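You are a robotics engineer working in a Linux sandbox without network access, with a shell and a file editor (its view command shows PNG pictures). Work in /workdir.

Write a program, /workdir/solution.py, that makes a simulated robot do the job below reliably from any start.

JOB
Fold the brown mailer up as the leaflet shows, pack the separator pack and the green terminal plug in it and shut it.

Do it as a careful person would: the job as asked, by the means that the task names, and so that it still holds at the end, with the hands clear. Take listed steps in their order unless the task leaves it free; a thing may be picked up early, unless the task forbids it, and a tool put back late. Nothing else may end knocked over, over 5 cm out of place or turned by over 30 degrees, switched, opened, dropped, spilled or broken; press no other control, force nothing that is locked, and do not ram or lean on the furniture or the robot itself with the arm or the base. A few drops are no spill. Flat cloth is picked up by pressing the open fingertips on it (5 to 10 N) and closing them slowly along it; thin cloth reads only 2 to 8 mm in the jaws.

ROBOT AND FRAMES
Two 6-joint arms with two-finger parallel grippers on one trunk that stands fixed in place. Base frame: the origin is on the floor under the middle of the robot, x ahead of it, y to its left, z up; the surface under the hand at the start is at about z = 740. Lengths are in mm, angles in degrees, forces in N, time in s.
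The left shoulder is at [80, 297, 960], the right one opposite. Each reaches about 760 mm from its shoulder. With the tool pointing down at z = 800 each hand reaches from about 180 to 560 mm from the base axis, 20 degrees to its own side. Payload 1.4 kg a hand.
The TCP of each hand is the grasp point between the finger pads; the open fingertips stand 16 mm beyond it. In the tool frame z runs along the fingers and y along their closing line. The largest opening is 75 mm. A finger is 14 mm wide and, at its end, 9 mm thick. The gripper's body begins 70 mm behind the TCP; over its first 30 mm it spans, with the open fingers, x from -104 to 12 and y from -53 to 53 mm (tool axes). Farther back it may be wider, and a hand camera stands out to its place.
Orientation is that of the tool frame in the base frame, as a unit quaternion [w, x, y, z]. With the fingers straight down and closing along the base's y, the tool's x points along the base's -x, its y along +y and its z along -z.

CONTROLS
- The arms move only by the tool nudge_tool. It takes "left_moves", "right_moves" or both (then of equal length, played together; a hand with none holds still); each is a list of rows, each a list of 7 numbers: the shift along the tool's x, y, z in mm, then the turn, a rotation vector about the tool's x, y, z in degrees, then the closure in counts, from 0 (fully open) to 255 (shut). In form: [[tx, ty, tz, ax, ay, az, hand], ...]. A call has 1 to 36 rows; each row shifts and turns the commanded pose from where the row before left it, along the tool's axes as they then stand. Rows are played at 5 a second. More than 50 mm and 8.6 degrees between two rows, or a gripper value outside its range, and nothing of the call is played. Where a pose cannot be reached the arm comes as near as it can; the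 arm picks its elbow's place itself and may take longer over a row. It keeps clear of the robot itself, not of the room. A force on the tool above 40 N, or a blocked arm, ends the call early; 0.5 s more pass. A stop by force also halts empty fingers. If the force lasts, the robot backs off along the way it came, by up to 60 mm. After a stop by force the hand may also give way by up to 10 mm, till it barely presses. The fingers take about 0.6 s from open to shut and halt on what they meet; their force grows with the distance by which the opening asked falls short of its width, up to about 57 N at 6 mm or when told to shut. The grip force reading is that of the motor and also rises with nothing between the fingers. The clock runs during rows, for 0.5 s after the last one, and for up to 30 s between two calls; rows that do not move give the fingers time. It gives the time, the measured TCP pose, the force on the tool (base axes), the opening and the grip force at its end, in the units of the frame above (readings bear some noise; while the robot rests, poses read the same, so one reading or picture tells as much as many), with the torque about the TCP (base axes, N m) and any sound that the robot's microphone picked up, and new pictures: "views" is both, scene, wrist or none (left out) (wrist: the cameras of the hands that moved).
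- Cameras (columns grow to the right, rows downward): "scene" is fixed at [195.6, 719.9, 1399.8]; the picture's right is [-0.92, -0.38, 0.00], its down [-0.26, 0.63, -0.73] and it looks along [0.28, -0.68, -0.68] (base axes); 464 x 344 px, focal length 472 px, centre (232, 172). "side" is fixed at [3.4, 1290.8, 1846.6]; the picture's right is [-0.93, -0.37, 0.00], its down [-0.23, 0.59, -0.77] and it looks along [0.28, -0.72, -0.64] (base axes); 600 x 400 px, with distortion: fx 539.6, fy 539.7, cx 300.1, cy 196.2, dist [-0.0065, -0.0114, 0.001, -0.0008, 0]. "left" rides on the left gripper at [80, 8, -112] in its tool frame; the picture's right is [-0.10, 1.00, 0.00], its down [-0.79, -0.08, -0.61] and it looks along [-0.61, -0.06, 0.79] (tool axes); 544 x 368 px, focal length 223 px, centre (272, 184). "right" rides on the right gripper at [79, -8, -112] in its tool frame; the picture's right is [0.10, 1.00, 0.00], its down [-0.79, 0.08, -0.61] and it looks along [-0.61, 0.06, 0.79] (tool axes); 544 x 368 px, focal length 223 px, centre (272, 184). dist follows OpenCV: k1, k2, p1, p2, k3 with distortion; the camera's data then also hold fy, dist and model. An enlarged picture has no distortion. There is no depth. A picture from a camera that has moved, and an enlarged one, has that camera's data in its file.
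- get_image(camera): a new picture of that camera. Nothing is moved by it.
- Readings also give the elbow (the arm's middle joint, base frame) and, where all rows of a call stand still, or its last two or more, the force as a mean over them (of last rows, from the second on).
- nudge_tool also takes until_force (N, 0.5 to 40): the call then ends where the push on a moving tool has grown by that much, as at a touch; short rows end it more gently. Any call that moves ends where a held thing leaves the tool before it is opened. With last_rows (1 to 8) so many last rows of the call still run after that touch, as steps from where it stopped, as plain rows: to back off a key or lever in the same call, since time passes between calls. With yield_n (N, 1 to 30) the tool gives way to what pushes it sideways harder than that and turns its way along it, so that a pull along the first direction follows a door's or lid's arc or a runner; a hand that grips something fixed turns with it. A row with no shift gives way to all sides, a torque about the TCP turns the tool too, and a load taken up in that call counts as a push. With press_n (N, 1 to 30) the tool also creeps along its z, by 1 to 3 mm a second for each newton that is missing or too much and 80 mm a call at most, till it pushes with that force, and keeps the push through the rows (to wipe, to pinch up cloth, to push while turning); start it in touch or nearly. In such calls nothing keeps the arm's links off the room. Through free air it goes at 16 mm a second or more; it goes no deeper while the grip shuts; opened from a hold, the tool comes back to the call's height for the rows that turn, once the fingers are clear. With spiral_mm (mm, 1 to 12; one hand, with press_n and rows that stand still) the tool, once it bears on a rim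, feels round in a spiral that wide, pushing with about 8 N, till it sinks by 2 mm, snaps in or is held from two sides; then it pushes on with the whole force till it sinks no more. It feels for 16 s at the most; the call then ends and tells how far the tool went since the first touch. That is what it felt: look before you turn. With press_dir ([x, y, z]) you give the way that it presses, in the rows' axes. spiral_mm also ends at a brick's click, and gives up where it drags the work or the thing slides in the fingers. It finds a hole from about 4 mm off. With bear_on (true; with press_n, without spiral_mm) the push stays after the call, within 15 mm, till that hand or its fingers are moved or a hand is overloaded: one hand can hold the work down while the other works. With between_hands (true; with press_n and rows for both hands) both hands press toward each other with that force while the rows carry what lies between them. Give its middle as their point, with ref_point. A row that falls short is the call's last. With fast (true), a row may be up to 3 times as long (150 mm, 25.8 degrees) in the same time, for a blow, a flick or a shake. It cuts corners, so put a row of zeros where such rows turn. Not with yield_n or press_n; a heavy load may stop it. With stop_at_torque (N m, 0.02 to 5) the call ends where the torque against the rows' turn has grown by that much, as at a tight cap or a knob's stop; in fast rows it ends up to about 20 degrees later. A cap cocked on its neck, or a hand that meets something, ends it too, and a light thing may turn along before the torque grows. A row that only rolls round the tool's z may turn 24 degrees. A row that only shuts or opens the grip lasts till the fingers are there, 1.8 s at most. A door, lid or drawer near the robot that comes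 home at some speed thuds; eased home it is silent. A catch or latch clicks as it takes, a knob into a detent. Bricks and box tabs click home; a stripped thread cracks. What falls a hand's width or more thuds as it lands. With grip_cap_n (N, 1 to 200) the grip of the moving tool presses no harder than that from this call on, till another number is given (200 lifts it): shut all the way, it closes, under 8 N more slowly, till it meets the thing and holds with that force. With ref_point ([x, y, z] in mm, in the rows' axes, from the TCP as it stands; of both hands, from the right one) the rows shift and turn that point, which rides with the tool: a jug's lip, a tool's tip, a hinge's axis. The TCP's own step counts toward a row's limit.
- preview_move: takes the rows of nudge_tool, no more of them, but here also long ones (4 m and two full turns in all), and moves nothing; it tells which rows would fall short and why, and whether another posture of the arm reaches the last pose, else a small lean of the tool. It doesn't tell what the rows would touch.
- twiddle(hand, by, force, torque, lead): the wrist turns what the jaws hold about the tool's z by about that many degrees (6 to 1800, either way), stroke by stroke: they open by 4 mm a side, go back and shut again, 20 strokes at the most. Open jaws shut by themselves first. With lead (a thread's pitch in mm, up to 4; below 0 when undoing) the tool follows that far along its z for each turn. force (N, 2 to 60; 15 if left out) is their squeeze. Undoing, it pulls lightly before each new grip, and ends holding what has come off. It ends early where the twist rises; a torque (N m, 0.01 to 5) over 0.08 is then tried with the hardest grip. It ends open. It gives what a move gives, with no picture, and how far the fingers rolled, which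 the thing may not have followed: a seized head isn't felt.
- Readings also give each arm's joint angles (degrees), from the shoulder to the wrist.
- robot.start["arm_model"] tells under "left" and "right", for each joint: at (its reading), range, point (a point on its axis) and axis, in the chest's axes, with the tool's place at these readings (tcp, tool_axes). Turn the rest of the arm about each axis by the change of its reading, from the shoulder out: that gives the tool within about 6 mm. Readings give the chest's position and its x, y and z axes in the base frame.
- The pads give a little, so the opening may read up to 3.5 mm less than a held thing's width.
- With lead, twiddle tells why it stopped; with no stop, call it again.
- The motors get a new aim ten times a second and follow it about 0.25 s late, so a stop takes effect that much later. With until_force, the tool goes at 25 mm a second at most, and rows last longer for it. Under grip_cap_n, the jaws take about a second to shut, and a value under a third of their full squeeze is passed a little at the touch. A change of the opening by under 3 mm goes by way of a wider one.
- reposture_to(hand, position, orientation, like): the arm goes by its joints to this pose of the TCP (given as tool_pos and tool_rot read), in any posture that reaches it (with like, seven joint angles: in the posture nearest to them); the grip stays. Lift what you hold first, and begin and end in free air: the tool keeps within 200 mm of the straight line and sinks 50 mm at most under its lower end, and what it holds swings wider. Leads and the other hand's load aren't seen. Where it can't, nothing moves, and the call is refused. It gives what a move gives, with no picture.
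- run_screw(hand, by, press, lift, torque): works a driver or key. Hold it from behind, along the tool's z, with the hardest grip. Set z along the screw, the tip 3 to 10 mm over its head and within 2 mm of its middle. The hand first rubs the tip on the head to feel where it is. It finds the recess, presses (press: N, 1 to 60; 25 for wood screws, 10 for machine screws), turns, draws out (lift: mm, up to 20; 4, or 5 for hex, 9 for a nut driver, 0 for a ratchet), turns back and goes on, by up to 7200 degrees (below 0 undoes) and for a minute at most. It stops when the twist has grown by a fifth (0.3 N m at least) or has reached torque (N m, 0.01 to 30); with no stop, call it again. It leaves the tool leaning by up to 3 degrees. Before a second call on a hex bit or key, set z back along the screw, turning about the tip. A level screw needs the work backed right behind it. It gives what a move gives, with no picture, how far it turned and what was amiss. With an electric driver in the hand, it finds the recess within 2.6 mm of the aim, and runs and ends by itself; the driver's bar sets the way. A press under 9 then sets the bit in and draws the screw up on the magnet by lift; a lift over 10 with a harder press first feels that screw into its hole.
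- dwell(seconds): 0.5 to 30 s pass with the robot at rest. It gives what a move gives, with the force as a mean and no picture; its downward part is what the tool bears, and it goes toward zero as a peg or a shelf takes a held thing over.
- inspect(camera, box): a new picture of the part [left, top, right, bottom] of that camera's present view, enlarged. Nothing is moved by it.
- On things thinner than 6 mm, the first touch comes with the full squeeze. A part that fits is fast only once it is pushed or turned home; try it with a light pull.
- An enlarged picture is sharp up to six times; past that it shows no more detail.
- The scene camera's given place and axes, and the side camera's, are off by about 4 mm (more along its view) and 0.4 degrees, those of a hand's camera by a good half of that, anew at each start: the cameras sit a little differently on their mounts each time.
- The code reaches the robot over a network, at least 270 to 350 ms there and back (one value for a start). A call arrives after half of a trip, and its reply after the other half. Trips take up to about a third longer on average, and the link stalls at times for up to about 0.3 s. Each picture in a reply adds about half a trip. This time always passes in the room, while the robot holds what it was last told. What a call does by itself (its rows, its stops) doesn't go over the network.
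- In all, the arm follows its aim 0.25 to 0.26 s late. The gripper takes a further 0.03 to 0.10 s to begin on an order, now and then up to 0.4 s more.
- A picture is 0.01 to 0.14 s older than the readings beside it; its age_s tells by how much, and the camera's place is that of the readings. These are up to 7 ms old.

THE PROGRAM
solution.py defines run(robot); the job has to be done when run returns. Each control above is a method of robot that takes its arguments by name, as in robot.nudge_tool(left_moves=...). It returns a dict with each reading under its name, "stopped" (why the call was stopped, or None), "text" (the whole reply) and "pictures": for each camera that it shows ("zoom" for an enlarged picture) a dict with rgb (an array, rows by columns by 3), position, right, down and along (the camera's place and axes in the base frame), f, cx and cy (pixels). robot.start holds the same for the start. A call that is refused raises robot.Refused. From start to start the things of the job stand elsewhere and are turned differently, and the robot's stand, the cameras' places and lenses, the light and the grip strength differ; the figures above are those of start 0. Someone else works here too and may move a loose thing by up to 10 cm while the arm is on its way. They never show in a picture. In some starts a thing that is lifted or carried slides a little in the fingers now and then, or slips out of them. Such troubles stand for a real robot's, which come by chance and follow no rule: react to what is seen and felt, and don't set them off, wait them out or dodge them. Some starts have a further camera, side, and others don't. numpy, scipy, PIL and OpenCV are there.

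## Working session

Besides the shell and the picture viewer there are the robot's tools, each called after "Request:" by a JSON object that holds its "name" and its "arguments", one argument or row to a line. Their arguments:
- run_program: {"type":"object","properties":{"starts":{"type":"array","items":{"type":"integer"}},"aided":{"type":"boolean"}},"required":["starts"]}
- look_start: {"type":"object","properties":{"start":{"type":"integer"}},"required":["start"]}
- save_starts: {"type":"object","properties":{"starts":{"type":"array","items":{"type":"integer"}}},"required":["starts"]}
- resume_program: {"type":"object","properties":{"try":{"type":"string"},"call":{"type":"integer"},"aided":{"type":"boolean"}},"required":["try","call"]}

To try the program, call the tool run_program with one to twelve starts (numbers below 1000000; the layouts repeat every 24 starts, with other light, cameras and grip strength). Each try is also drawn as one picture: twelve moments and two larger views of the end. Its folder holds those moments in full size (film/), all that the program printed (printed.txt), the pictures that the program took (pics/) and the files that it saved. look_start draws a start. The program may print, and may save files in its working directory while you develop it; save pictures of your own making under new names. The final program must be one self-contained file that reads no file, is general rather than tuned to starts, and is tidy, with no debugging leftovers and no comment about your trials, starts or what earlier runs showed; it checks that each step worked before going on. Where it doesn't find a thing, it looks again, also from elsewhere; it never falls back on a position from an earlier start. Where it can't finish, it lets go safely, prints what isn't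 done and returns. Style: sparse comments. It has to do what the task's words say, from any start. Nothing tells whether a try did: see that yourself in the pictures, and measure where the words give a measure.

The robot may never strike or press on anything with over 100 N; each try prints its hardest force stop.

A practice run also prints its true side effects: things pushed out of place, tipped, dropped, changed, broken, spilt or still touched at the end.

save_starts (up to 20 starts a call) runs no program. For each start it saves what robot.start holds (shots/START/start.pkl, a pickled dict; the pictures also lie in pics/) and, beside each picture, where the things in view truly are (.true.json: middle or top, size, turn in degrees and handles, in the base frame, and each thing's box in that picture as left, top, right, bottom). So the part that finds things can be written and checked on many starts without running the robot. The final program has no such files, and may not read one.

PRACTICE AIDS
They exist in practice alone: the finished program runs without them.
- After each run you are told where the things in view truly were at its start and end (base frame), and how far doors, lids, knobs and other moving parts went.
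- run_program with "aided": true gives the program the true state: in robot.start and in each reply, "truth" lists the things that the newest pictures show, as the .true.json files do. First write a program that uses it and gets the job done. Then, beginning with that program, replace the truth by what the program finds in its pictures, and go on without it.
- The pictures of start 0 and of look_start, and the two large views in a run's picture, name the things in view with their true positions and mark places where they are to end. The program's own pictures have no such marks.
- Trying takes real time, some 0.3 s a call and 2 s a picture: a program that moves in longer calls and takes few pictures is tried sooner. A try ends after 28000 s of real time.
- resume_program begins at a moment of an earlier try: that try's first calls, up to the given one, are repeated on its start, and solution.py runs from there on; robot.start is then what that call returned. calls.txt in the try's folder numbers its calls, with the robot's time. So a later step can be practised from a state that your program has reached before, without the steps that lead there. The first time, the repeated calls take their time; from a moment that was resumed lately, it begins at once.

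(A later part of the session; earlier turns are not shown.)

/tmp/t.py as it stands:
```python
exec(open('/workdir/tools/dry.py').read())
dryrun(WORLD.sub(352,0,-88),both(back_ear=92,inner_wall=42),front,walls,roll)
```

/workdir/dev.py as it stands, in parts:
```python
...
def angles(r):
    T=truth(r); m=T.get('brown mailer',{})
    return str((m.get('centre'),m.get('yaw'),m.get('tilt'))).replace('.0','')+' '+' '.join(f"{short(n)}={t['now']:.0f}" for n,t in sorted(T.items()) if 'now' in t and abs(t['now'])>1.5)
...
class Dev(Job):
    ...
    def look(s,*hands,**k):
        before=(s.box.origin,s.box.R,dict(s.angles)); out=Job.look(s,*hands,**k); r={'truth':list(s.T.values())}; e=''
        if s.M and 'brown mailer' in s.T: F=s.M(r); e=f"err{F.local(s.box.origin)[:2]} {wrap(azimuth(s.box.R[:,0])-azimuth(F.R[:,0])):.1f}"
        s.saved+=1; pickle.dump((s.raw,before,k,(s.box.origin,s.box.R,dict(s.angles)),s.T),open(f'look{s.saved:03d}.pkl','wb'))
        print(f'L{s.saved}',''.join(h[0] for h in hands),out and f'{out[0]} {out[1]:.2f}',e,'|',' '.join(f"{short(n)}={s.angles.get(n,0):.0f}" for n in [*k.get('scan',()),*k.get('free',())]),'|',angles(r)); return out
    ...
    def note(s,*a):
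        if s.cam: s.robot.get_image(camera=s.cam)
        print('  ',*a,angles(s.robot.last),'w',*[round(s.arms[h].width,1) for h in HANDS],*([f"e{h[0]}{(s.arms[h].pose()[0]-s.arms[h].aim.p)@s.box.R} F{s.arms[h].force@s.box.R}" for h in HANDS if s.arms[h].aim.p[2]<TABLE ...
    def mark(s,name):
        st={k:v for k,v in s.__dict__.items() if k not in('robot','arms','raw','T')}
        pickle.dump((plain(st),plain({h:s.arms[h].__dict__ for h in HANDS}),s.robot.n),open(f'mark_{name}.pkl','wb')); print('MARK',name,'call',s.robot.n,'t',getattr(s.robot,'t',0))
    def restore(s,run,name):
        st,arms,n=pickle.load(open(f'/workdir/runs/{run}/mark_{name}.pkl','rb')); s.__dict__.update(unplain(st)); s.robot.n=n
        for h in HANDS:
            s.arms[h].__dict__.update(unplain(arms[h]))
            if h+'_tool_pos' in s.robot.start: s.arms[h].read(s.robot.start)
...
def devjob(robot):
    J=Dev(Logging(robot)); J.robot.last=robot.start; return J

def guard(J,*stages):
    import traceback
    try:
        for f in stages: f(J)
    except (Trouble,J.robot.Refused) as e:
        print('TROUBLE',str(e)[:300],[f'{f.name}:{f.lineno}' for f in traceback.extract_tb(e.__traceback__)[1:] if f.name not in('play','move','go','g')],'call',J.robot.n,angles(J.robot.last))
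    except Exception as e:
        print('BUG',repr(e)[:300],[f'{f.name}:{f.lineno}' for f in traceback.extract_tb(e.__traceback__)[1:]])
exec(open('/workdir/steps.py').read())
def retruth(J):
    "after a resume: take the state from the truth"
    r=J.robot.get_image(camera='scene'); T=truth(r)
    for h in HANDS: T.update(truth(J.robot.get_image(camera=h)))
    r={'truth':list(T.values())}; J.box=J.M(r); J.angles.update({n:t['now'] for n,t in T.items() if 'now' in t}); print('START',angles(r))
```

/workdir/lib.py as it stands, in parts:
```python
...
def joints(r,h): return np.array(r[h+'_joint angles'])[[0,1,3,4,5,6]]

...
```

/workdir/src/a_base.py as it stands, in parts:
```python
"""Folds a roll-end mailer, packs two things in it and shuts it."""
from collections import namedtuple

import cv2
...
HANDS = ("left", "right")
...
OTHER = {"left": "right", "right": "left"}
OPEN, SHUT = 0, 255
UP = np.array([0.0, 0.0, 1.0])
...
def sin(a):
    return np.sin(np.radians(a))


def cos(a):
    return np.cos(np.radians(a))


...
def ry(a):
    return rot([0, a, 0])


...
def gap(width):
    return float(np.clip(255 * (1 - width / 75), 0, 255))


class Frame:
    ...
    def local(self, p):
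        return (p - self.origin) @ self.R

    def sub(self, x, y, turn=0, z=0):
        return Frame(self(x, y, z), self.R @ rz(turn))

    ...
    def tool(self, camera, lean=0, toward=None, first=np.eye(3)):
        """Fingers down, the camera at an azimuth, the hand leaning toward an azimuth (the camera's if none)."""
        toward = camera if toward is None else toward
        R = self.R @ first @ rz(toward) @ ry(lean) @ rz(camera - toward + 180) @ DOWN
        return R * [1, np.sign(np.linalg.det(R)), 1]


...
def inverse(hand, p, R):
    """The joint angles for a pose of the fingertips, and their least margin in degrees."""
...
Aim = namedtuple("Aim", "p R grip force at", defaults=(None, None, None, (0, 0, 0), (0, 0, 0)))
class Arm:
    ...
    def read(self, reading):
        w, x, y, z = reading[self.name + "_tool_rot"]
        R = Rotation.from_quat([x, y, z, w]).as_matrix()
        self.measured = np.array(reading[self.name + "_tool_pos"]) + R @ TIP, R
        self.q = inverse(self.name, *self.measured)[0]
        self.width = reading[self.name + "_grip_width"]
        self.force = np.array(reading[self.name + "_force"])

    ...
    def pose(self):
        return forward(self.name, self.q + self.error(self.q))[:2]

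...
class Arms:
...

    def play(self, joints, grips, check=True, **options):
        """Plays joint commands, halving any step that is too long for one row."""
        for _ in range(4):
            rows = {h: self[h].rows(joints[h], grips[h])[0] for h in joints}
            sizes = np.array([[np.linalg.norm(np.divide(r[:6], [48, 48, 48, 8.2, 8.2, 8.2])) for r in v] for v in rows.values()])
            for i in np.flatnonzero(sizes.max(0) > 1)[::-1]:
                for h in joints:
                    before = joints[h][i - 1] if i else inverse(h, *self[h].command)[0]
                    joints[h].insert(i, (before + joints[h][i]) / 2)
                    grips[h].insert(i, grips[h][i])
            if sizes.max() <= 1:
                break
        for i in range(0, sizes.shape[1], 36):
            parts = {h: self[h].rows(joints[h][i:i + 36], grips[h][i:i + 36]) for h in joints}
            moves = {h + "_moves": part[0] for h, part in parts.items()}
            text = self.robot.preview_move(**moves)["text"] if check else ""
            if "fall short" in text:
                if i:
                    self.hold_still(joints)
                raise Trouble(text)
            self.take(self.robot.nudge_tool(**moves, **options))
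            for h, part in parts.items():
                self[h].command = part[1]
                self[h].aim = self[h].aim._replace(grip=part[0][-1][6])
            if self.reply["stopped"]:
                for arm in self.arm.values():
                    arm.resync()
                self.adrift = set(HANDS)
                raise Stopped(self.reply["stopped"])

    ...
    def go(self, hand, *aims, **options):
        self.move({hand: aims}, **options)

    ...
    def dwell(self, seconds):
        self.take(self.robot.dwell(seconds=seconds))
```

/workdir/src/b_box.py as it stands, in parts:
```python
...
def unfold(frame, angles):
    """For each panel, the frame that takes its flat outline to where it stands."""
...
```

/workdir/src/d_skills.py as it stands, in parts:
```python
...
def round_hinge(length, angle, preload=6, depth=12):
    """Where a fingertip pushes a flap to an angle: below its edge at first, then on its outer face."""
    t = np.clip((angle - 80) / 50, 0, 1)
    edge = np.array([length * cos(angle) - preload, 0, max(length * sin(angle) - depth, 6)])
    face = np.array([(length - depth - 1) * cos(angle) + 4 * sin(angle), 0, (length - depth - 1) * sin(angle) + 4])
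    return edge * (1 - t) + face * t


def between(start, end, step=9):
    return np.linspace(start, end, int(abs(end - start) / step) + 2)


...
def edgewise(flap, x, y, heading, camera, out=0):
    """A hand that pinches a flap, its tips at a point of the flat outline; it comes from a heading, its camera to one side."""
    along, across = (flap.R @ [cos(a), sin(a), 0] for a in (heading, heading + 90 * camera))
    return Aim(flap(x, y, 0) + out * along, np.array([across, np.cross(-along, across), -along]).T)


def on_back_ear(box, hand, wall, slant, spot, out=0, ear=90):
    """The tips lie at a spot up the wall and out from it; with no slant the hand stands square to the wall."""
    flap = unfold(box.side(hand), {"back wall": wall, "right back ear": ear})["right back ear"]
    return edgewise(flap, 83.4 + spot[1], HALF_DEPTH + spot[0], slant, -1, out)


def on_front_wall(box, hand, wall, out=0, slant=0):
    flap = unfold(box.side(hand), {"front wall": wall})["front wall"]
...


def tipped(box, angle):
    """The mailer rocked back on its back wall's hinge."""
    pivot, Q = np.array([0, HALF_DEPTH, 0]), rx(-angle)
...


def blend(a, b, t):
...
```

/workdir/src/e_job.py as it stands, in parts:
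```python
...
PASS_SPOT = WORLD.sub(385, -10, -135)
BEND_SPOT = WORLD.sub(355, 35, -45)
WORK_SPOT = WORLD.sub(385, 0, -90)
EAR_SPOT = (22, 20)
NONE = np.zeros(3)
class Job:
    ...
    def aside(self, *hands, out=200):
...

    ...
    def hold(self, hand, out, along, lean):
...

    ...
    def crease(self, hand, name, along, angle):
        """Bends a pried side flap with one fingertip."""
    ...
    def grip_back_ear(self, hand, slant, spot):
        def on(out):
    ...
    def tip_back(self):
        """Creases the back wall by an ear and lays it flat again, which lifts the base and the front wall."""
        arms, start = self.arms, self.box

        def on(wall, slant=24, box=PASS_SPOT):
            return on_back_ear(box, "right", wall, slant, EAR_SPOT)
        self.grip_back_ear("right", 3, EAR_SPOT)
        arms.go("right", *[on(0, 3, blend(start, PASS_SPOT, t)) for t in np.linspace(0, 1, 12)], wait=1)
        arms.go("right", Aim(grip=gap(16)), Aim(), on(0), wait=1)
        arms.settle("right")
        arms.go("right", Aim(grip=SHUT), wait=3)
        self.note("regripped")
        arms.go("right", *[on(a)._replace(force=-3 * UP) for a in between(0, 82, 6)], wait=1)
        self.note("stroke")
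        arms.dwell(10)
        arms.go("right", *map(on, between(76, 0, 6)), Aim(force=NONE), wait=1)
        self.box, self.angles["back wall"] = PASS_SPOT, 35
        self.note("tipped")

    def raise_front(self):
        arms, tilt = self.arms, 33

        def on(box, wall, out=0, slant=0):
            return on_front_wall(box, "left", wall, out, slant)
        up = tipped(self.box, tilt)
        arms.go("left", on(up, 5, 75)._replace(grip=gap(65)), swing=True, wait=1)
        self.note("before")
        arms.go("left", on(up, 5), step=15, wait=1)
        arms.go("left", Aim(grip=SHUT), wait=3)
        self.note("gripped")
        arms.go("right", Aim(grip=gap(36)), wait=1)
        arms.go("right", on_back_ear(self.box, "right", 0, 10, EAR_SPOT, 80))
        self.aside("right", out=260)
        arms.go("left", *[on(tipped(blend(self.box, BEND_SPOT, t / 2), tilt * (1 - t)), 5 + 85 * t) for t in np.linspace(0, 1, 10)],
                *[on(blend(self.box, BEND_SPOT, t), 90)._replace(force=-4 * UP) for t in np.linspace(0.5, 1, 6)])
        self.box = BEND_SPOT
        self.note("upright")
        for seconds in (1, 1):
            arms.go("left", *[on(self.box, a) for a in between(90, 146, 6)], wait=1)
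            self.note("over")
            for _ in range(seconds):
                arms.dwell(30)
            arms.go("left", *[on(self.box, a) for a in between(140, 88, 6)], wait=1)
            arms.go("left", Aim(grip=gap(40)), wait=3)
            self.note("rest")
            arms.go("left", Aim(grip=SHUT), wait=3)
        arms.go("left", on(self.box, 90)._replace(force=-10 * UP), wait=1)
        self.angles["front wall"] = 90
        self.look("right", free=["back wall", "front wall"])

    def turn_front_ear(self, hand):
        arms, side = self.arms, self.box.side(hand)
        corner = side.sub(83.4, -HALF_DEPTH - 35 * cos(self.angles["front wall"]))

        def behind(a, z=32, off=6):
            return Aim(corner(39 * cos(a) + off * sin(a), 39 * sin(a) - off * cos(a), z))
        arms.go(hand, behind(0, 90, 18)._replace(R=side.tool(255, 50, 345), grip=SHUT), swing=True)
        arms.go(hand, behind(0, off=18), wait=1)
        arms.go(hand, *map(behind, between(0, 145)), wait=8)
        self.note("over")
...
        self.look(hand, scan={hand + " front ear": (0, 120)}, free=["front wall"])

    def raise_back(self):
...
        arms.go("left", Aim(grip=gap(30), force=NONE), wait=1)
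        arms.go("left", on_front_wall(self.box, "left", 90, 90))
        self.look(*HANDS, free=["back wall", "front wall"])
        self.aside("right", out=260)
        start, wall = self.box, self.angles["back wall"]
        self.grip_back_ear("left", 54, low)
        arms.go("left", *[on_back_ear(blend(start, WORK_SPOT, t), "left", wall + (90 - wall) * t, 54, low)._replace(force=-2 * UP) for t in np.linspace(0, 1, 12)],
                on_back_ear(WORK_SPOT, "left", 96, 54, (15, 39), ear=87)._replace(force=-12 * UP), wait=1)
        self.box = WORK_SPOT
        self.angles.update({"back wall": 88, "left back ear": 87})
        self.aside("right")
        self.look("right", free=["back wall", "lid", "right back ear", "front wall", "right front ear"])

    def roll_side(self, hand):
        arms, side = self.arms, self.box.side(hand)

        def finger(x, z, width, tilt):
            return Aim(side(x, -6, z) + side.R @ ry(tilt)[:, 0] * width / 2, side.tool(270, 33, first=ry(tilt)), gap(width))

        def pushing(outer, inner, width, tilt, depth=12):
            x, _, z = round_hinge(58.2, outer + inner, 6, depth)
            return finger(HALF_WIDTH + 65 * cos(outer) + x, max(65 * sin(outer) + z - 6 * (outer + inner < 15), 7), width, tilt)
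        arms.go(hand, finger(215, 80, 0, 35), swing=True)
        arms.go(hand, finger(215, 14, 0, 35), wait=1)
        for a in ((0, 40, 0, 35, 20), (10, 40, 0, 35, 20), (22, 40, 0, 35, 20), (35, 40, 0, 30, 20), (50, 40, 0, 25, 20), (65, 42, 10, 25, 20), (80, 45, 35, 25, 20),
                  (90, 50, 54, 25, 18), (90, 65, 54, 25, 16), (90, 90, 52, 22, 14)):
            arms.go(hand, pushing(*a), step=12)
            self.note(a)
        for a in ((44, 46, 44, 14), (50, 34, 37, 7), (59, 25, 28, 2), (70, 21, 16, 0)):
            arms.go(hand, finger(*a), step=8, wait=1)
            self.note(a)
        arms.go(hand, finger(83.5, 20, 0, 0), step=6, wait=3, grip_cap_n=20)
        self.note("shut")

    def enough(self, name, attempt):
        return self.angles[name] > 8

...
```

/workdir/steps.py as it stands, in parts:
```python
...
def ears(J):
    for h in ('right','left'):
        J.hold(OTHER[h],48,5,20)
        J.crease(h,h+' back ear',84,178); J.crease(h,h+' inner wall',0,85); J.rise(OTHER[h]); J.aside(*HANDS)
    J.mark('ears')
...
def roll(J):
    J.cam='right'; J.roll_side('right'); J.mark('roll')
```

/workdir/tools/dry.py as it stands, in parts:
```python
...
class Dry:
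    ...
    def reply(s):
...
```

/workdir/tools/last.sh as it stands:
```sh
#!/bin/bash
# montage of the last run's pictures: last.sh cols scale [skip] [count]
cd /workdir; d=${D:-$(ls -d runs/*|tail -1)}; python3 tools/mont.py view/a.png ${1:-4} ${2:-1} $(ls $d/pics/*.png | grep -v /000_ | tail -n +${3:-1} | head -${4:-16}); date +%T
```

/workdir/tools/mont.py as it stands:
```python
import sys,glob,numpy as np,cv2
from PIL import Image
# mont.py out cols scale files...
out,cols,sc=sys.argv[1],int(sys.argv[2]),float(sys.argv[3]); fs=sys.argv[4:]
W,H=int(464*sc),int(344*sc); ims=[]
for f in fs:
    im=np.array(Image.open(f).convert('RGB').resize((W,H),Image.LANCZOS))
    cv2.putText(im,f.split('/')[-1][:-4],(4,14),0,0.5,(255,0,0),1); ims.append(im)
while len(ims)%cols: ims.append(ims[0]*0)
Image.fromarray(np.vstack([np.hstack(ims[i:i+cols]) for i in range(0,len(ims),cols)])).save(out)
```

Request:
{"name": "resume_program", "arguments": {
  "try": "042_start22",
  "call": 88,
  "aided": true
}}

```text
start 22: the program ran to its end; ended at 654 s after 386 calls; force stops 0; side effects: spares box is still touched; spares box left back ear is still touched; spares box right side is still touched; spares box right inner is still touched; picture: runs/050_start22/film.png
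truly, at the start (base frame, mm): brown mailer middle [365.0, -53.0, 741.0], turned -98.0 degrees; separator pack middle [488.0, 231.0, 749.0], turned 111.0 degrees; brown mailer inside top [369.0, -54.0, 742.0], turned -98.0 degrees; green terminal plug middle [605.0, -225.0, 749.0], turned -74.0 degrees; brown mailer left front ear middle [298.0, 64.0, 741.0], turned to -0.0 degrees (shut 90.0, open 0.0); brown mailer left wall top middle [385.0, 94.0, 741.0], turned to 0.0 degrees (shut 90.0, open 0.0); brown mailer left outer wall middle [381.0, 62.0, 741.0], turned to -0.0 degrees (shut 90.0, open 0.0); brown mailer left inner wall middle [389.0, 125.0, 741.0], turned to 0.0 degrees (shut 90.0, open 0.0); brown mailer front wall middle [283.0, -42.0, 741.0], turned to 0.0 degrees (shut 90.0, open 0.0); brown mailer left back ear middle [461.0, 42.0, 741.0], turned to 0.0 degrees (shut 90.0, open 0.0); brown mailer back wall middle [448.0, -64.0, 741.0], turned to -0.0 degrees (shut 90.0, open 0.0); brown mailer left lid wing middle [544.0, 23.0, 741.0], turned to 0.0 degrees (shut 90.0, open 0.0); brown mailer right front ear middle [269.0, -148.0, 741.0], turned to -0.0 degrees (shut 90.0, open 0.0); brown mailer right outer wall middle [349.0, -168.0, 741.0], turned to -0.0 degrees (shut 90.0, open 0.0); brown mailer lid middle [529.0, -76.0, 741.0], turned to -0.0 degrees (shut 90.0, open 0.0); brown mailer right inner wall middle [340.0, -231.0, 741.0], turned to 0.0 degrees (shut 90.0, open 0.0)
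truly, at the end (base frame, mm): brown mailer middle [390.0, 23.0, 741.0], turned -90.0 degrees; separator pack middle [488.0, 231.0, 749.0], turned 111.0 degrees; brown mailer inside top [394.0, 23.0, 742.0], turned -90.0 degrees; green terminal plug middle [605.0, -225.0, 749.0], turned -74.0 degrees; brown mailer right inner wall middle [391.0, -43.0, 782.0], turned to 118.0 degrees (shut 90.0, open 0.0); brown mailer right wall top middle [391.0, -62.0, 803.0], turned to 23.6 degrees (shut 90.0, open 0.0); brown mailer right outer wall middle [391.0, -63.0, 771.0], turned to 89.9 degrees (shut 90.0, open 0.0); brown mailer left outer wall middle [390.0, 139.0, 741.0], turned to 0.4 degrees (shut 90.0, open 0.0); brown mailer left back ear middle [426.0, 106.0, 774.0], turned to 90.5 degrees (shut 90.0, open 0.0); brown mailer right front ear middle [347.0, -61.0, 776.0], turned to 89.5 degrees (shut 90.0, open 0.0); brown mailer right back ear middle [427.0, -60.0, 774.0], turned to 90.4 degrees (shut 90.0, open 0.0); brown mailer left wall top middle [390.0, 171.0, 742.0], turned to 0.7 degrees (shut 90.0, open 0.0); brown mailer left inner wall middle [390.0, 199.0, 757.0], turned to 30.1 degrees (shut 90.0, open 0.0); brown mailer front wall middle [325.0, 23.0, 768.0], turned to 66.1 degrees (shut 90.0, open 0.0); brown mailer back wall middle [450.0, 23.0, 770.0], turned to 78.2 degrees (shut 90.0, open 0.0); brown mailer right lid wing middle [469.0, -77.0, 852.0], turned to 0.7 degrees (shut 90.0, open 0.0)
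truly, parts that move: brown mailer left front ear turns from 90 (shut) to 0 (open) degrees: -0 at the start, -8.9 to 3.1 on the way, -1.1 at the end; brown mailer left wall top turns from 90 (shut) to 0 (open) degrees: 0 at the start, 0 to 13.6 on the way, 0.7 at the end; brown mailer left outer wall turns from 90 (shut) to 0 (open) degrees: -0 at the start, -0.6 to 10.1 on the way, 0.4 at the end; brown mailer left inner wall turns from 90 (shut) to 0 (open) degrees: 0 at the start, -0.5 to 63.2 on the way, 30.1 at the end; brown mailer front wall turns from 90 (shut) to 0 (open) degrees: 0 at the start, 0 to 145.3 on the way, 66.1 at the end; brown mailer left back ear turns from 90 (shut) to 0 (open) degrees: 0 at the start, 0 to 172 on the way, 90.5 at the end; brown mailer back wall turns from 90 (shut) to 0 (open) degrees: -0 at the start, -0.5 to 82.2 on the way, 78.2 at the end; brown mailer left lid wing turns from 90 (shut) to 0 (open) degrees: 0 at the start, 0 to 1.1 on the way, 0.8 at the end
2, 741], -89, 0) bw=77 fw=87 lbe=90 liw=30 rfe=54 riw=34 w 0.9 0.1 el[-11.3  -7.7  -6.2] F[-1.9 -0.1 10.4] er[ 1.9 -3.5 -1.1] F[ 2.5  2.1 -3. ]
   (10, 40, 0, 35, 20) ([391, 22, 741], -89, 0) bw=77 fw=87 lbe=90 liw=30 rfe=54 riw=40 row=6 rwt=3 w 0.9 0.1 el[-11.3  -7.7  -6.3] F[-1.6  1.2 11.8] er[ 0.2 -0.1  1.6] F[ 1.7  0.3 -3.4]
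   (22, 40, 0, 35, 20) ([391, 22, 741], -89, 0) bw=77 fw=83 lbe=90 liw=30 rbe=90 rfe=54 riw=48 row=13 rwt=6 w 0.9 0.1 el[-11.3  -7.8  -6.4] F[-1.  -0.2 11.3] er[ 1.2 -0.7 -1.6] F[ 1.7 -0.7 -4.1]
   (35, 40, 0, 30, 20) ([391, 22, 741], -89, 0) bw=77 fw=75 lbe=90 liw=30 rbe=90 rfe=56 riw=54 row=24 rwt=8 w 0.9 0.1 el[-11.2  -7.8  -6.5] F[-0.5 -0.4  9.3] er[ 1.  -2.1 -0.9] F[ 0.5  0.6 -3.9]
   (50, 40, 0, 25, 20) ([391, 22, 741], -89, 0) bw=77 lbe=90 liw=30 rbe=90 rfe=62 riw=57 row=41 rwt=9 w 0.9 0.1 el[-11.3  -7.9  -6.6] F[-0.3  0.9  9.7] er[ 2.4 -1.7 -2.1] F[ 0.7  0.3 -4.1]
   (65, 42, 10, 25, 20) ([391, 22, 741], -89, 0) bw=77 lbe=90 liw=30 rbe=90 rfe=72 riw=58 row=56 rwt=9 w 0.9 9.8 el[-11.4  -7.8  -6.7] F[-0.8 -0.4  8.7] er[ 3.2 -1.4 -2.5] F[ 3.3 -4.2  1.1]
   (80, 45, 35, 25, 20) ([391, 22, 741], -90, 0) bw=77 lbe=90 liw=30 rbe=90 rfe=78 riw=61 row=67 rwt=10 w 0.9 34.8 el[-11.4  -7.9  -6.8] F[-1.7  0.4  9.1] er[ 3.4 -1.2 -2.8] F[ 3.4 -3.5  1.8]
   (90, 50, 54, 25, 18) ([391, 22, 741], -90, 0) bw=78 lbe=90 liw=30 rbe=90 rfe=83 riw=64 row=76 rwt=10 w 0.9 53.6 el[-11.4  -7.9  -6.9] F[-2.1  0.6  9.8] er[ 2.7 -0.9 -1.8] F[ 3.7 -3.2  1.2]
   (90, 65, 54, 25, 16) ([391, 22, 741], -90, 0) bw=78 lbe=90 liw=30 rbe=90 rfe=85 riw=68 row=80 rwt=11 w 0.9 53.6 el[-11.4  -8.   -7. ] F[-0.2 -0.  10.3] er[ 1.5 -0.4 -0.6] F[ 3.3 -3.1  2.1]
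   (90, 90, 52, 22, 14) ([391, 22, 741], -90, 0) bw=78 fw=65 lbe=90 liw=30 rbe=90 rfe=88 riw=83 row=86 rwt=12 w 0.9 51.7 el[-11.4  -8.   -7.1] F[-1.5  0.4  9.3] er[-1.7  0.4  0.9] F[ 4.6 -2.8  2.4]
   (44, 46, 44, 14) ([390, 22, 741], -90, 0) bw=78 fw=66 lbe=90 liw=30 rbe=92 rfe=89 riw=109 row=88 rwt=11 w 0.9 44.0 el[-11.3  -8.1  -7.2] F[-0.8  0.5  9.4] er[-2.1  3.6  2.9] F[ 3.  -3.   2.3]
   (50, 34, 37, 7) ([390, 22, 741], -90, 0) bw=78 fw=66 lbe=90 liw=30 rbe=91 rfe=90 riw=121 row=90 rwt=11 w 0.9 37.2 el[-11.7  -8.3  -7.5] F[-0.9 -0.   8.9] er[-3.9  4.5  6. ] F[ 3.4 -2.   3.1]
TROUBLE stopped in row 3 (right hand): the held thing left the tool; the commanded pose is now the measured one ['roll:21', 'roll_side:242'] call 474 ([390, 23, 741], -90, 0) bw=78 fw=66 lbe=90 liw=30 rbe=90 rfe=90 riw=117 row=90 rwt=23
```

```bash
cd /workdir; cat runs/050_start22/printed.txt | cut -c1-215 | sed -n '17,200p' | head -48; tools/last.sh 3 0.9 $(( $(ls runs/050_start22/pics/*.png | grep -v /000_ | wc -l) - 8 )) 9
```

```text
L10 r 177 0.98 err[-0.1  2.9] -0.6 | riw=10 | ([353, 0, 741], -88, 0) lbe=17 liw=21 riw=8
   61.3 ([353, 0, 741], -88, 0) lbe=17 liw=21 riw=40 rwt=5 w 74.8 57.2
L11 r 188 0.99 err[0.4 2.8] -0.6 | riw=17 | ([353, 0, 741], -88, 0) lbe=17 liw=21 riw=15
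   60.1 ([353, 0, 741], -88, 0) lbe=17 liw=21 riw=50 w 74.9 51.3
L12 r 174 0.98 err[0.5 2.7] -0.5 | riw=22 | ([353, 0, 741], -88, 0) lbe=17 liw=21 riw=21
L13 r 164 0.98 err[-1.3  2.1] -0.6 | rbe=2 | ([353, 0, 741], -88, 0) lbe=17 liw=21 riw=21
   62.6 ([353, 0, 741], -88, 0) lbe=17 liw=21 rbe=42 riw=21 w 74.9 55.5
L14 r 159 0.98 err[0.2 3.1] -0.6 | rbe=16 | ([354, 0, 741], -88, 0) lbe=17 liw=21 rbe=16 riw=21
   62.9 ([354, 0, 741], -88, 0) lbe=17 liw=21 rbe=60 riw=21 w 74.9 49.0
L15 r 162 0.98 err[0.4 3.1] -0.7 | rbe=26 | ([354, 0, 741], -88, 0) lbe=17 liw=21 rbe=27 riw=21
   59.0 ([354, 0, 741], -88, 0) lbe=17 liw=21 rbe=94 riw=21 w 74.9 26.9
L16 r 180 0.93 err[-0.4  3.6] -0.7 | rbe=49 | ([354, 0, 741], -88, 0) lbe=17 liw=21 rbe=51 riw=21
MARK pried call 283 t 334.3
L17 r 197 0.95 err[-1.1  1.9] -0.2 | rbe=97 | ([354, 0, 741], -88, 0) lbe=16 liw=21 rbe=95 riw=21
L18 r 257 0.96 err[-0.3 -0.5] 0.0 | riw=36 | ([354, 0, 741], -88, 0) lbe=16 liw=21 rbe=95 riw=33
L19 l 230 0.91 err[ 1.9 -1.9] -0.9 | lbe=97 | ([354, 0, 741], -88, 0) lbe=95 liw=21 rbe=95 riw=33
L20 l 294 0.86 err[ 2.  -3.1] -1.1 | liw=33 | ([354, 0, 741], -88, 0) lbe=95 liw=31 rbe=95 riw=33
MARK ears call 335 t 420.9
L21 r 280 0.98 err[-0.5  3.5] -0.6 | rbe=97 bw=0 | ([354, 0, 741], -88, 0) lbe=95 liw=31 rbe=95 riw=33
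   regripped ([393, -5, 741], -134, 0) lbe=95 rbe=90 riw=33 w 74.5 0.9 er[ 0.2 -1.   0.8] F[ 0.9 -5.1  2.2]
   stroke ([374, 2, 742], -124, 1) bw=82 lbe=95 rbe=99 riw=33 w 74.5 0.9 er[-4.5 -1.1  6. ] F[ 3.6 -3.2  8.4]
   tipped ([407, -16, 775], -135, 39) bw=40 lbe=95 l=6 rbe=90 riw=33 w 74.5 0.9 er[-0.1  5.1  0.9] F[ 3.4 -2.1  1.8]
MARK tipped call 358 t 460.2
   before ([407, -16, 775], -134, 39) bw=40 lbe=94 l=6 rbe=90 riw=33 w 64.5 0.9 er[-0.   4.9  1. ] F[ 3.3 -2.8  1.3]
   gripped ([403, -12, 767], -134, 29) bw=29 fw=10 l=6 rbe=90 riw=33 w 1.0 0.9 el[ 0.1 -2.7 -2.4] F[-0.  -3.8  3. ] er[-0.2  4.9  0.9] F[ 3.  -2.5  1. ]
   upright ([376, 53, 742], -46, 1) bw=38 fw=86 lbe=94 liw=30 rbe=90 w 1.0 35.9 el[-0.9 16.3  5.6] F[-2.8  3.2  8. ]
   over ([366, 40, 742], -42, 1) bw=29 fw=144 lbe=94 lfe=-6 liw=30 rbe=90 rfe=-6 w 1.0 35.9 el[2.2 2.4 4.8] F[-3.5 -1.8  4.8]
   rest ([357, 40, 758], -44, 19) bw=30 fw=87 lbe=94 liw=30 rbe=90 w 40.5 35.9 el[-4.1 -0.6  4.2] F[-4.4  0.3  2.2]
   over ([374, 50, 759], -43, 20) bw=34 fw=127 lbe=94 liw=30 rbe=90 w 0.9 35.9 el[-1.2 -3.7 21.6] F[-4.3 -3.  10.2]
   rest ([359, 41, 753], -44, 13) bw=36 fw=78 lbe=94 liw=30 rbe=90 w 40.3 35.9 el[-4.5 -0.4 -3. ] F[-2.4  1.1 -0.1]
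L22 r 158 0.63 err[-1.2  4.7] -0.4 | bw=27 fw=97 | ([360, 40, 746], -44, 6) bw=35 fw=83 lbe=94 liw=30 rbe=90
MARK front call 400 t 574.0
   over ([351, 54, 747], -43, 3) bw=35 fw=89 lbe=94 liw=30 rbe=90 rfe=98 riw=57 row=2 rwt=3 w 1.5 0.0 el[-16.4   1.5 -13.2] F[-1.9 -0.6  1.4] er[15.6  8.2  5.4] F[6.8 4.6 1.9]
L23 r 239 0.66 err[0.2 3.9] 0.3 | rfe=58 fw=91 | ([360, 44, 744], -44, 3) bw=34 fw=86 lbe=94 liw=30 rbe=90 rfe=54 riw=25
MARK fear call 410 t 591.4
L24 lr 834 0.78 err[0.4 2.3] 0.5 | bw=33 fw=88 | ([360, 45, 741], -45, 0) bw=34 fw=87 lbe=94 liw=30 rbe=90 rfe=54 riw=25
L25 l 343 0.82 err[-0.4 -0.6] 0.2 | lbe=90 bw=32 | ([360, 45, 741], -45, 0) bw=34 fw=87 lbe=94 liw=30 rbe=90
L26 r 287 0.77 err[ 3.3 -0.5] -0.6 | bw=77 l=-0 rbe=89 fw=88 rfe=55 | ([391, 22, 741], -89, 0) bw=76 fw=87 lbe=90 liw=30 rfe=54 riw=25
MARK back call 432 t 620.7
   (0, 40, 0, 35, 20) ([391, 22, 741], -89, 0) bw=77 fw=87 lbe=90 liw=30 rfe=54 riw=34 w 0.9 0.1 el[-11.3  -7.7  -6.2] F[-1.9 -0.1 10.4] er[ 1.9 -3.5 -1.1] F[ 2.5  2.1 -3. ]
   (10, 40, 0, 35, 20) ([391, 22, 741], -89, 0) bw=77 fw=87 lbe=90 liw=30 rfe=54 riw=40 row=6 rwt=3 w 0.9 0.1 el[-11.3  -7.7  -6.3] F[-1.6  1.2 11.8] er[ 0.2 -0.1  1.6] F[ 1.7  0.3 -3.4]
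   (22, 40, 0, 35, 20) ([391, 22, 741], -89, 0) bw=77 fw=83 lbe=90 liw=30 rbe=90 rfe=54 riw=48 row=13 rwt=6 w 0.9 0.1 el[-11.3  -7.8  -6.4] F[-1.  -0.2 11.3] er[ 1.2 -0.7 -1.6] F[ 1.7 -0.7 -4.1]
   (35, 40, 0, 30, 20) ([391, 22, 741], -89, 0) bw=77 fw=75 lbe=90 liw=30 rbe=90 rfe=56 riw=54 row=24 rwt=8 w 0.9 0.1 el[-11.2  -7.8  -6.5] F[-0.5 -0.4  9.3] er[ 1.  -2.1 -0.9] F[ 0.5  0.6 -3.9]
   (50, 40, 0, 25, 20) ([391, 22, 741], -89, 0) bw=77 lbe=90 liw=30 rbe=90 rfe=62 riw=57 row=41 rwt=9 w 0.9 0.1 el[-11.3  -7.9  -6.6] F[-0.3  0.9  9.7] er[ 2.4 -1.7 -2.1] F[ 0.7  0.3 -4.1]
   (65, 42, 10, 25, 20) ([391, 22, 741], -89, 0) bw=77 lbe=90 liw=30 rbe=90 rfe=72 riw=58 row=56 rwt=9 w 0.9 9.8 el[-11.4  -7.8  -6.7] F[-0.8 -0.4  8.7] er[ 3.2 -1.4 -2.5] F[ 3.3 -4.2  1.1]
   (80, 45, 35, 25, 20) ([391, 22, 741], -90, 0) bw=77 lbe=90 liw=30 rbe=90 rfe=78 riw=61 row=67 rwt=10 w 0.9 34.8 el[-11.4  -7.9  -6.8] F[-1.7  0.4  9.1] er[ 3.4 -1.2 -2.8] F[ 3.4 -3.5  1.8]
   (90, 50, 54, 25, 18) ([391, 22, 741], -90, 0) bw=78 lbe=90 liw=30 rbe=90 rfe=83 riw=64 row=76 rwt=10 w 0.9 53.6 el[-11.4  -7.9  -6.9] F[-2.1  0.6  9.8] er[ 2.7 -0.9 -1.8] F[ 3.7 -3.2  1.2]
   (90, 65, 54, 25, 16) ([391, 22, 741], -90, 0) bw=78 lbe=90 liw=30 rbe=90 rfe=85 riw=68 row=80 rwt=11 w 0.9 53.6 el[-11.4  -8.   -7. ] F[-0.2 -0.  10.3] er[ 1.5 -0.4 -0.6] F[ 3.3 -3.1  2.1]
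12:31:14
```

View /workdir/view/a.png

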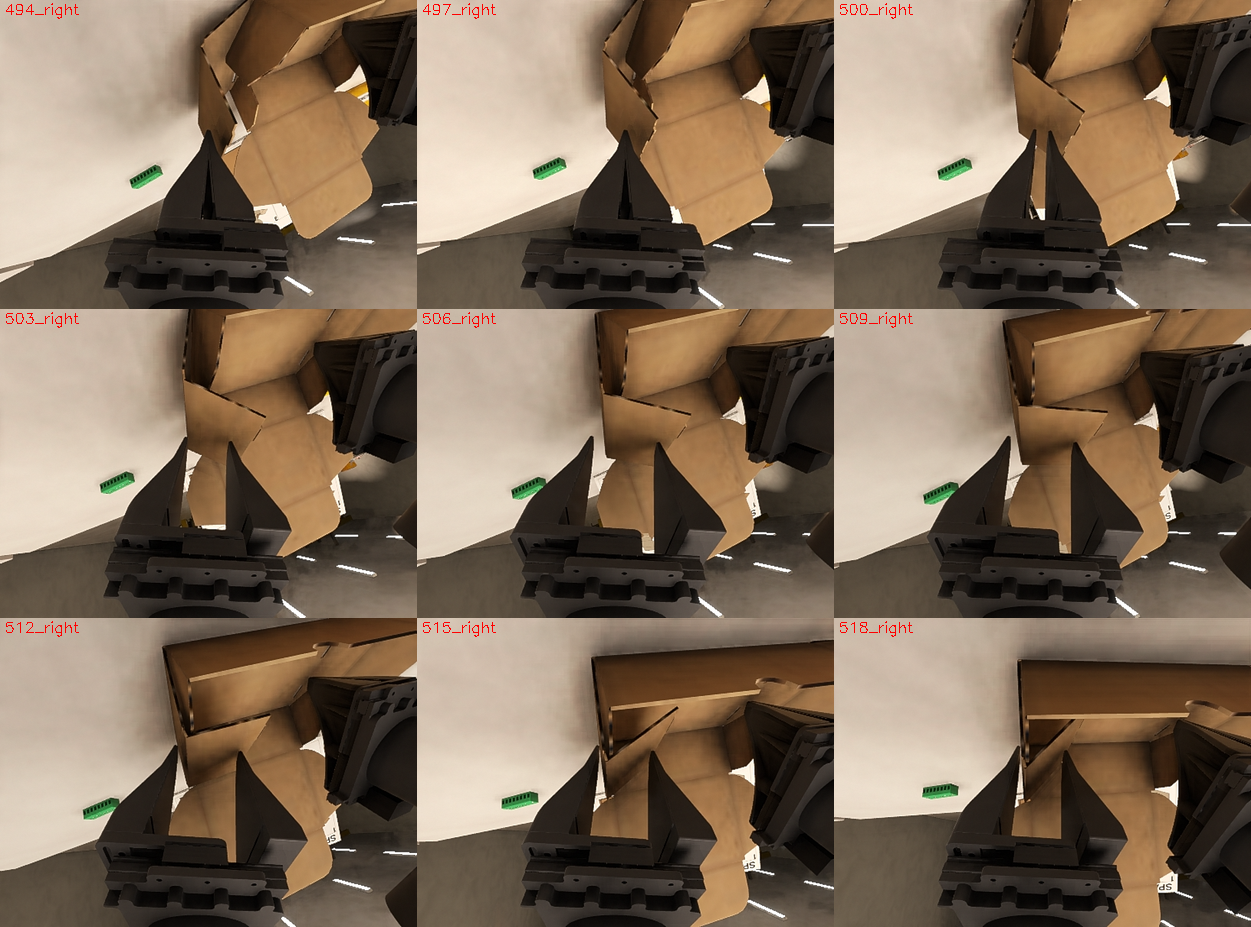

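```bash
cd /workdir
python3 - <<'E'
p='src/a_base.py'; s=open(p).read()
s=s.replace("from collections import namedtuple\n","import re\nfrom collections import namedtuple\n")
s=s.replace("def play(self, joints, grips, check=True, **options):","def play(self, joints, grips, check=True, slippery=False, **options):")
s=s.replace('''            if self.reply["stopped"]:
''','''            if slippery and "left the tool" in (self.reply["stopped"] or ""):
                done = i + int(re.search(r"row (\\d+)", self.reply["stopped"])[1]) - 1
                rest = {h: (joints[h][done:], grips[h][done:]) if h in joints else
                        ([inverse(h, *arm.command)[0]] * (sizes.shape[1] - done), [arm.aim.grip] * (sizes.shape[1] - done))
                        for h, arm in self.arm.items()}
                for arm in self.arm.values():
                    arm.command = arm.measured
                self.adrift = set(HANDS)
                return self.play(*({h: rest[h][k] for h in HANDS} for k in (0, 1)), False, True)
            if self.reply["stopped"]:
''')
open(p,'w').write(s)

p='src/d_skills.py'; s=open(p).read()
s=s.replace('''def on_front_wall(box, hand, wall, out=0, slant=0):
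    flap = unfold(box.side(hand), {"front wall": wall})["front wall"]
    return edgewise(flap, 51, -HALF_DEPTH - 24, 270 + slant, 1, out)''','''def on_front_wall(box, wall, out=0, spot=(-51, 24)):
    return edgewise(unfold(box, {"front wall": wall})["front wall"], spot[0], -HALF_DEPTH - spot[1], 270, -1, out)''')
open(p,'w').write(s)

p='src/e_job.py'; s=open(p).read()
s=s.replace("def on(wall, slant=24, box=PASS_SPOT)","def on(wall, slant=33, box=PASS_SPOT)").replace("between(0, 82, 6)","between(0, 90, 6)").replace("between(76, 0, 6)","between(84, 0, 6)").replace("arms.dwell(10)","arms.dwell(20)").replace('PASS_SPOT, 35','PASS_SPOT, 47').replace("EAR_SPOT = (22, 20)","EAR_SPOT = (21, 22)")
a=s.index('    def raise_front'); b=s.index('    def turn_front_ear')
s=s[:a]+'''    def raise_front(self):
        arms, start, tilt = self.arms, self.box, self.angles["back wall"]
        up = tipped(start, tilt)
        arms.go("left", on_front_wall(up, 0, 75)._replace(grip=gap(65)), swing=True, wait=1)
        self.note("before")
        arms.go("left", on_front_wall(up, 0), step=15, wait=1)
        arms.go("left", Aim(grip=SHUT), wait=3)
        self.note("gripped")
        arms.go("right", Aim(grip=gap(36)), wait=1)
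        arms.go("right", on_back_ear(start, "right", 0, 10, EAR_SPOT, 90))
        self.aside("right", out=260)
        arms.go("left", *[on_front_wall(tipped(blend(start, BEND_SPOT, t / 2), tilt * (1 - t)), 90 * t) for t in np.linspace(0, 1, 10)],
                *[on_front_wall(blend(start, BEND_SPOT, t), 90) for t in np.linspace(0.5, 1, 6)], wait=1)
        arms.go("left", Aim(force=-6 * UP), wait=2)
        self.box, self.angles["front wall"] = BEND_SPOT, 90
        self.box = BEND_SPOT.sub(0, BEND_SPOT.local(arms["left"].pose()[0])[1] + HALF_DEPTH + 1)
        self.watch("right")
        self.look("right", free=["back wall", "front wall"])
        spot = self.box.local(arms["left"].pose()[0])[::2]
        self.note("upright", spot)
        arms.go("left", *[on_front_wall(self.box, a, 0, spot)._replace(force=-3 * UP) for a in between(90, 148, 6)], wait=1)
        self.note("over")
        arms.dwell(30)
        arms.dwell(10)
        arms.go("left", *[on_front_wall(self.box, a, 0, spot) for a in between(140, 90, 6)], Aim(force=-12 * UP), wait=1)
        self.look("right", free=["back wall", "front wall"])

    def watch(self, hand):
        side = self.box.side(hand)
        self.arms.go(hand, Aim(side(150, -20, 130), side.tool(290, 20), OPEN, NONE), step=35, swing=True, wait=2)

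'''+s[b:]
s=s.replace('''        self.note("over")
        arms.go(hand, *map(behind, between(140, 60)), behind(45, off=12), Aim(side(150, -30, 110), side.tool(270, 25, 330), OPEN), wait=1)
''','''        self.note("over")
        arms.go(hand, *map(behind, between(150, 60)), behind(45, off=12), Aim(side(150, -30, 110), side.tool(290, 20), OPEN), wait=1)
''').replace("between(0, 145)","between(0, 155)")
a=s.index('        arms, low = self.arms, (12, 39)'); b=s.index('    def roll_side')
s=s[:a]+'''        arms, spot = self.arms, (22, 24)
        arms.go("left", Aim(force=NONE), Aim(grip=gap(24)), wait=1)
        arms.go("left", on_front_wall(self.box, 90, 90))
        self.look(*HANDS, free=["back wall", "front wall"])
        self.aside("right", out=260)
        self.grip_back_ear("left", 48, spot)
        start, wall = self.box, self.angles["back wall"]
        arms.go("left", *[on_back_ear(blend(start, WORK_SPOT, t), "left", wall + (86 - wall) * t, 48, spot) for t in np.linspace(0, 1, 12)], wait=1)
        arms.go("left", on_back_ear(WORK_SPOT, "left", 94, 48, spot, ear=88)._replace(force=-12 * UP), wait=1)
        self.box = WORK_SPOT
        self.angles.update({"back wall": 88, "left back ear": 88})
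        self.watch("right")
        self.look("right", free=["back wall", "lid", "right back ear", "front wall", "right front ear"])

    def roll_side(self, hand):
        arms, side = self.arms, self.box.side(hand)

        def finger(x, z, width, tilt):
            return Aim(side(x, -6, z) + side.R @ ry(tilt)[:, 0] * width / 2, side.tool(270, 33, first=ry(tilt)), gap(width))

        def pushing(outer, inner, width, tilt, depth=12):
            x, _, z = round_hinge(58.2, outer + inner, 6, depth)
            return finger(HALF_WIDTH + 65 * cos(outer) + x, max(65 * sin(outer) + z - 6 * (outer + inner < 15), 7), width, tilt)
        arms.go(hand, finger(225, 80, 0, 35), swing=True)
        arms.go(hand, finger(225, 18, 0, 35), finger(225, 7, 0, 35), wait=1)
        arms.go(hand, *[pushing(*a) for a in ((0, 22, 0, 35, 20), (0, 40, 0, 35, 20), (10, 40, 0, 35, 20), (22, 40, 0, 35, 20), (35, 40, 0, 30, 20),
                                               (50, 40, 0, 25, 20), (65, 42, 10, 25, 20), (80, 45, 35, 25, 20), (90, 50, 54, 25, 18))], step=10)
        self.note("up")
        arms.go(hand, pushing(90, 65, 54, 25, 16), pushing(90, 90, 52, 22, 14), finger(44, 46, 44, 14), step=10, slippery=True)
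        self.note("over")
        for a in ((50, 34, 38, 7), (58, 26, 32, 2), (70, 22, 17, 0)):
            arms.go(hand, finger(*a), step=8, wait=1, slippery=True)
            self.note(a)

    def lock_side(self, hand):
        arms, side = self.arms, self.box.side(hand)
        arms.go(hand, Aim(side(83, -6, 21), grip=SHUT), step=6, wait=5, grip_cap_n=12, slippery=True)
        self.note("12 N")
        for press in (15, 28):
            arms.go(hand, Aim(force=-press * UP), wait=2, slippery=True)
            self.note("press", press)
        arms.go(hand, Aim(force=NONE), wait=5, grip_cap_n=200, slippery=True)
        self.note("57 N")
        arms.go(hand, Aim(grip=gap(30)), wait=4)
        self.note("open")

'''+s[s.index('    def enough'):]
open(p,'w').write(s)

p='steps.py'; s=open(p).read()
s=s.replace(" J.crease(h,h+' inner wall',0,85);","").replace("J.mark('roll')","J.mark('roll'); J.lock_side('right')").replace("    for h in ('right','left'):\n        J.hold(OTHER[h],48","    for h in ('right','left'):\n        J.hold(OTHER[h],48")
open(p,'w').write(s)
E
sed -i 's/inner_wall=42/inner_wall=22/' /tmp/t.py; python3 /tmp/t.py
cat > solution.py <<'E'
exec(open('/workdir/dev.py').read())
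def run(robot):
    J=devjob(robot); J.restore('050_start22','pried'); retruth(J)
    guard(J,ears,front,walls,roll)
E
```

```text
DRY ['front:16', 'tip_back:160']  {'rmargin': 7}
DRY ['roll:21', 'lock_side:251']  {'rBAR': 175}
DRY ['roll:21', 'lock_side:251']  {'rBAR': 142}
DRY ['roll:21', 'lock_side:253']  {'rBAR': 152}
MARK tipped 56
DRY ['raise_front:183', 'watch:196']  {'gap j5-f2+': 14}
DRY ['front:16', 'raise_front:187']  {'gap j5-f2+': 14, 'gap l4-body': 4}
DRY ['front:16', 'raise_front:191']  {'gap l4-body': 4, 'gap j5-f2+': 12}
MARK front 133
DRY ['front:17', 'turn_front_ear:204']  {'l:f1--fw': 0}
DRY ['front:17', 'turn_front_ear:206']  {'l:f1--fw': 0, 'r:f1--rfe': 0}
DRY ['front:17', 'turn_front_ear:208']  {'l:f1--fw': 0, 'r:f2--rfe': 0, 'gap j5-f2+': 15}
MARK fear 151
DRY ['walls:19', 'raise_back:213']  {'l:f1--fw': 0, 'gap j5-f2+': 15}
DRY ['walls:19', 'raise_back:214']  {'gap j5-f2+': 19}
DRY ['raise_back:217', 'grip_back_ear:144']  {'l:body-l': 1, 'l:body-llw': 1}
MARK back 180
MARK roll 198
DRY ['roll:21', 'lock_side:251']  {'r:f1+-rfe': 0}
```

```bash
cd /workdir; sed -i 's/WORK_SPOT = WORLD.sub(385, 0, -90)/WORK_SPOT = WORLD.sub(425, 0, -90)/; s/Aim(side(150, -20, 130), side.tool(290, 20), OPEN, NONE)/Aim(side(190, -70, 130), side.tool(290, 25), OPEN, NONE)/; s/Aim(side(150, -30, 110), side.tool(290, 20), OPEN)/Aim(side(190, -70, 110), side.tool(290, 25), OPEN)/' src/e_job.py; python3 /tmp/t.py
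```

```text
DRY ['front:16', 'tip_back:160']  {'rmargin': 7}
DRY ['roll:21', 'lock_side:251']  {'rBAR': 176}
MARK tipped 56
MARK front 133
DRY ['front:17', 'turn_front_ear:204']  {'l:f1--fw': 0}
DRY ['front:17', 'turn_front_ear:206']  {'l:f1--fw': 0, 'r:f1--rfe': 0}
DRY ['front:17', 'turn_front_ear:208']  {'l:f1--fw': 0, 'r:f2--rfe': 0}
MARK fear 151
DRY ['walls:19', 'raise_back:213']  {'l:f1--fw': 0}
DRY ['raise_back:217', 'grip_back_ear:144']  {'l:body-l': 1, 'l:body-llw': 1}
DRY ['walls:19', 'raise_back:219']  {'l:f1+-bw': 0, 'l:f1+-l': 0, 'l:f1--bw': 0}
DRY ['walls:19', 'raise_back:220']  {'l:f1+-bw': 0}
MARK back 179
MARK roll 197
DRY ['roll:21', 'lock_side:251']  {'r:f1+-rfe': 0}
```

Request:
{"name": "resume_program", "arguments": {
  "try": "050_start22",
  "call": 195,
  "aided": true
}}

```text
start 22: the program ran to its end; ended at 235 s after 4 calls; force stops 0; side effects: spares box left side is still touched; picture: runs/051_start22/film.png
truly, at the start (base frame, mm): brown mailer middle [365.0, -53.0, 741.0], turned -98.0 degrees; separator pack middle [488.0, 231.0, 749.0], turned 111.0 degrees; brown mailer inside top [369.0, -54.0, 742.0], turned -98.0 degrees; green terminal plug middle [605.0, -225.0, 749.0], turned -74.0 degrees; brown mailer left front ear middle [298.0, 64.0, 741.0], turned to -0.0 degrees (shut 90.0, open 0.0); brown mailer left wall top middle [385.0, 94.0, 741.0], turned to 0.0 degrees (shut 90.0, open 0.0); brown mailer left outer wall middle [381.0, 62.0, 741.0], turned to -0.0 degrees (shut 90.0, open 0.0); brown mailer left inner wall middle [389.0, 125.0, 741.0], turned to 0.0 degrees (shut 90.0, open 0.0); brown mailer front wall middle [283.0, -42.0, 741.0], turned to 0.0 degrees (shut 90.0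, open 0.0); brown mailer left back ear middle [461.0, 42.0, 741.0], turned to 0.0 degrees (shut 90.0, open 0.0); brown mailer back wall middle [448.0, -64.0, 741.0], turned to -0.0 degrees (shut 90.0, open 0.0); brown mailer left lid wing middle [544.0, 23.0, 741.0], turned to 0.0 degrees (shut 90.0, open 0.0); brown mailer right front ear middle [269.0, -148.0, 741.0], turned to -0.0 degrees (shut 90.0, open 0.0); brown mailer right outer wall middle [349.0, -168.0, 741.0], turned to -0.0 degrees (shut 90.0, open 0.0); brown mailer lid middle [529.0, -76.0, 741.0], turned to -0.0 degrees (shut 90.0, open 0.0); brown mailer right inner wall middle [340.0, -231.0, 741.0], turned to 0.0 degrees (shut 90.0, open 0.0)
truly, at the end (base frame, mm): brown mailer middle [354.0, 0.0, 741.0], turned -88.0 degrees; separator pack middle [488.0, 231.0, 749.0], turned 111.0 degrees; brown mailer inside top [358.0, 0.0, 742.0], turned -88.0 degrees; green terminal plug middle [605.0, -225.0, 749.0], turned -74.0 degrees; brown mailer left wall top middle [348.0, 148.0, 741.0], turned to 0.8 degrees (shut 90.0, open 0.0); brown mailer left outer wall middle [349.0, 116.0, 741.0], turned to -0.1 degrees (shut 90.0, open 0.0); brown mailer left inner wall middle [347.0, 178.0, 752.0], turned to 21.5 degrees (shut 90.0, open 0.0); brown mailer right inner wall middle [361.0, -180.0, 742.0], turned to -0.0 degrees (shut 90.0, open 0.0); brown mailer right wall top middle [359.0, -148.0, 741.0], turned to 1.2 degrees (shut 90.0, open 0.0); brown mailer right outer wall middle [358.0, -116.0, 741.0], turned to -0.0 degrees (shut 90.0, open 0.0); brown mailer left front ear middle [268.0, 104.0, 741.0], turned to 0.0 degrees (shut 90.0, open 0.0); brown mailer left back ear middle [431.0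, 110.0, 741.0], turned to 1.0 degrees (shut 90.0, open 0.0); brown mailer right back ear middle [440.0, -103.0, 741.0], turned to 1.0 degrees (shut 90.0, open 0.0); brown mailer right front ear middle [276.0, -110.0, 742.0], turned to 1.0 degrees (shut 90.0, open 0.0); brown mailer front wall middle [271.0, -3.0, 741.0], turned to -0.0 degrees (shut 90.0, open 0.0); brown mailer back wall middle [437.0, 3.0, 741.0], turned to 0.1 degrees (shut 90.0, open 0.0)
truly, parts that move: brown mailer left front ear turns from 90 (shut) to 0 (open) degrees: -0 at the start, -0 to -0 on the way, 0 at the end; brown mailer left wall top turns from 90 (shut) to 0 (open) degrees: 0 at the start, 0 to 9.6 on the way, 0.8 at the end; brown mailer left outer wall turns from 90 (shut) to 0 (open) degrees: -0 at the start, -0.6 to 5.5 on the way, -0.1 at the end; brown mailer left inner wall turns from 90 (shut) to 0 (open) degrees: 0 at the start, -0.5 to 50.8 on the way, 21.5 at the end; brown mailer front wall turns from 90 (shut) to 0 (open) degrees: 0 at the start, 0 to 0 on the way, -0 at the end; brown mailer left back ear turns from 90 (shut) to 0 (open) degrees: 0 at the start, 0 to 1 on the way, 1 at the end; brown mailer back wall turns from 90 (shut) to 0 (open) degrees: -0 at the start, -0 to 0.1 on the way, 0.1 at the end; brown mailer left lid wing turns from 90 (shut) to 0 (open) degrees: 0 at the start, 0 to 0.1 on the way, 0.1 at the end
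START ([354, 0, 741], -88, 0) liw=22
TROUBLE left hand would fall short: row 7, 8, 9, 10 (row 7: the arm would meet the robot's body; short by 16.0 mm and 5.0 degrees; no clear posture reaches the last pose from here) ['ears:12', 'hold:122'] call 287 ([354, 0, 741], -88, 0) liw=22
```

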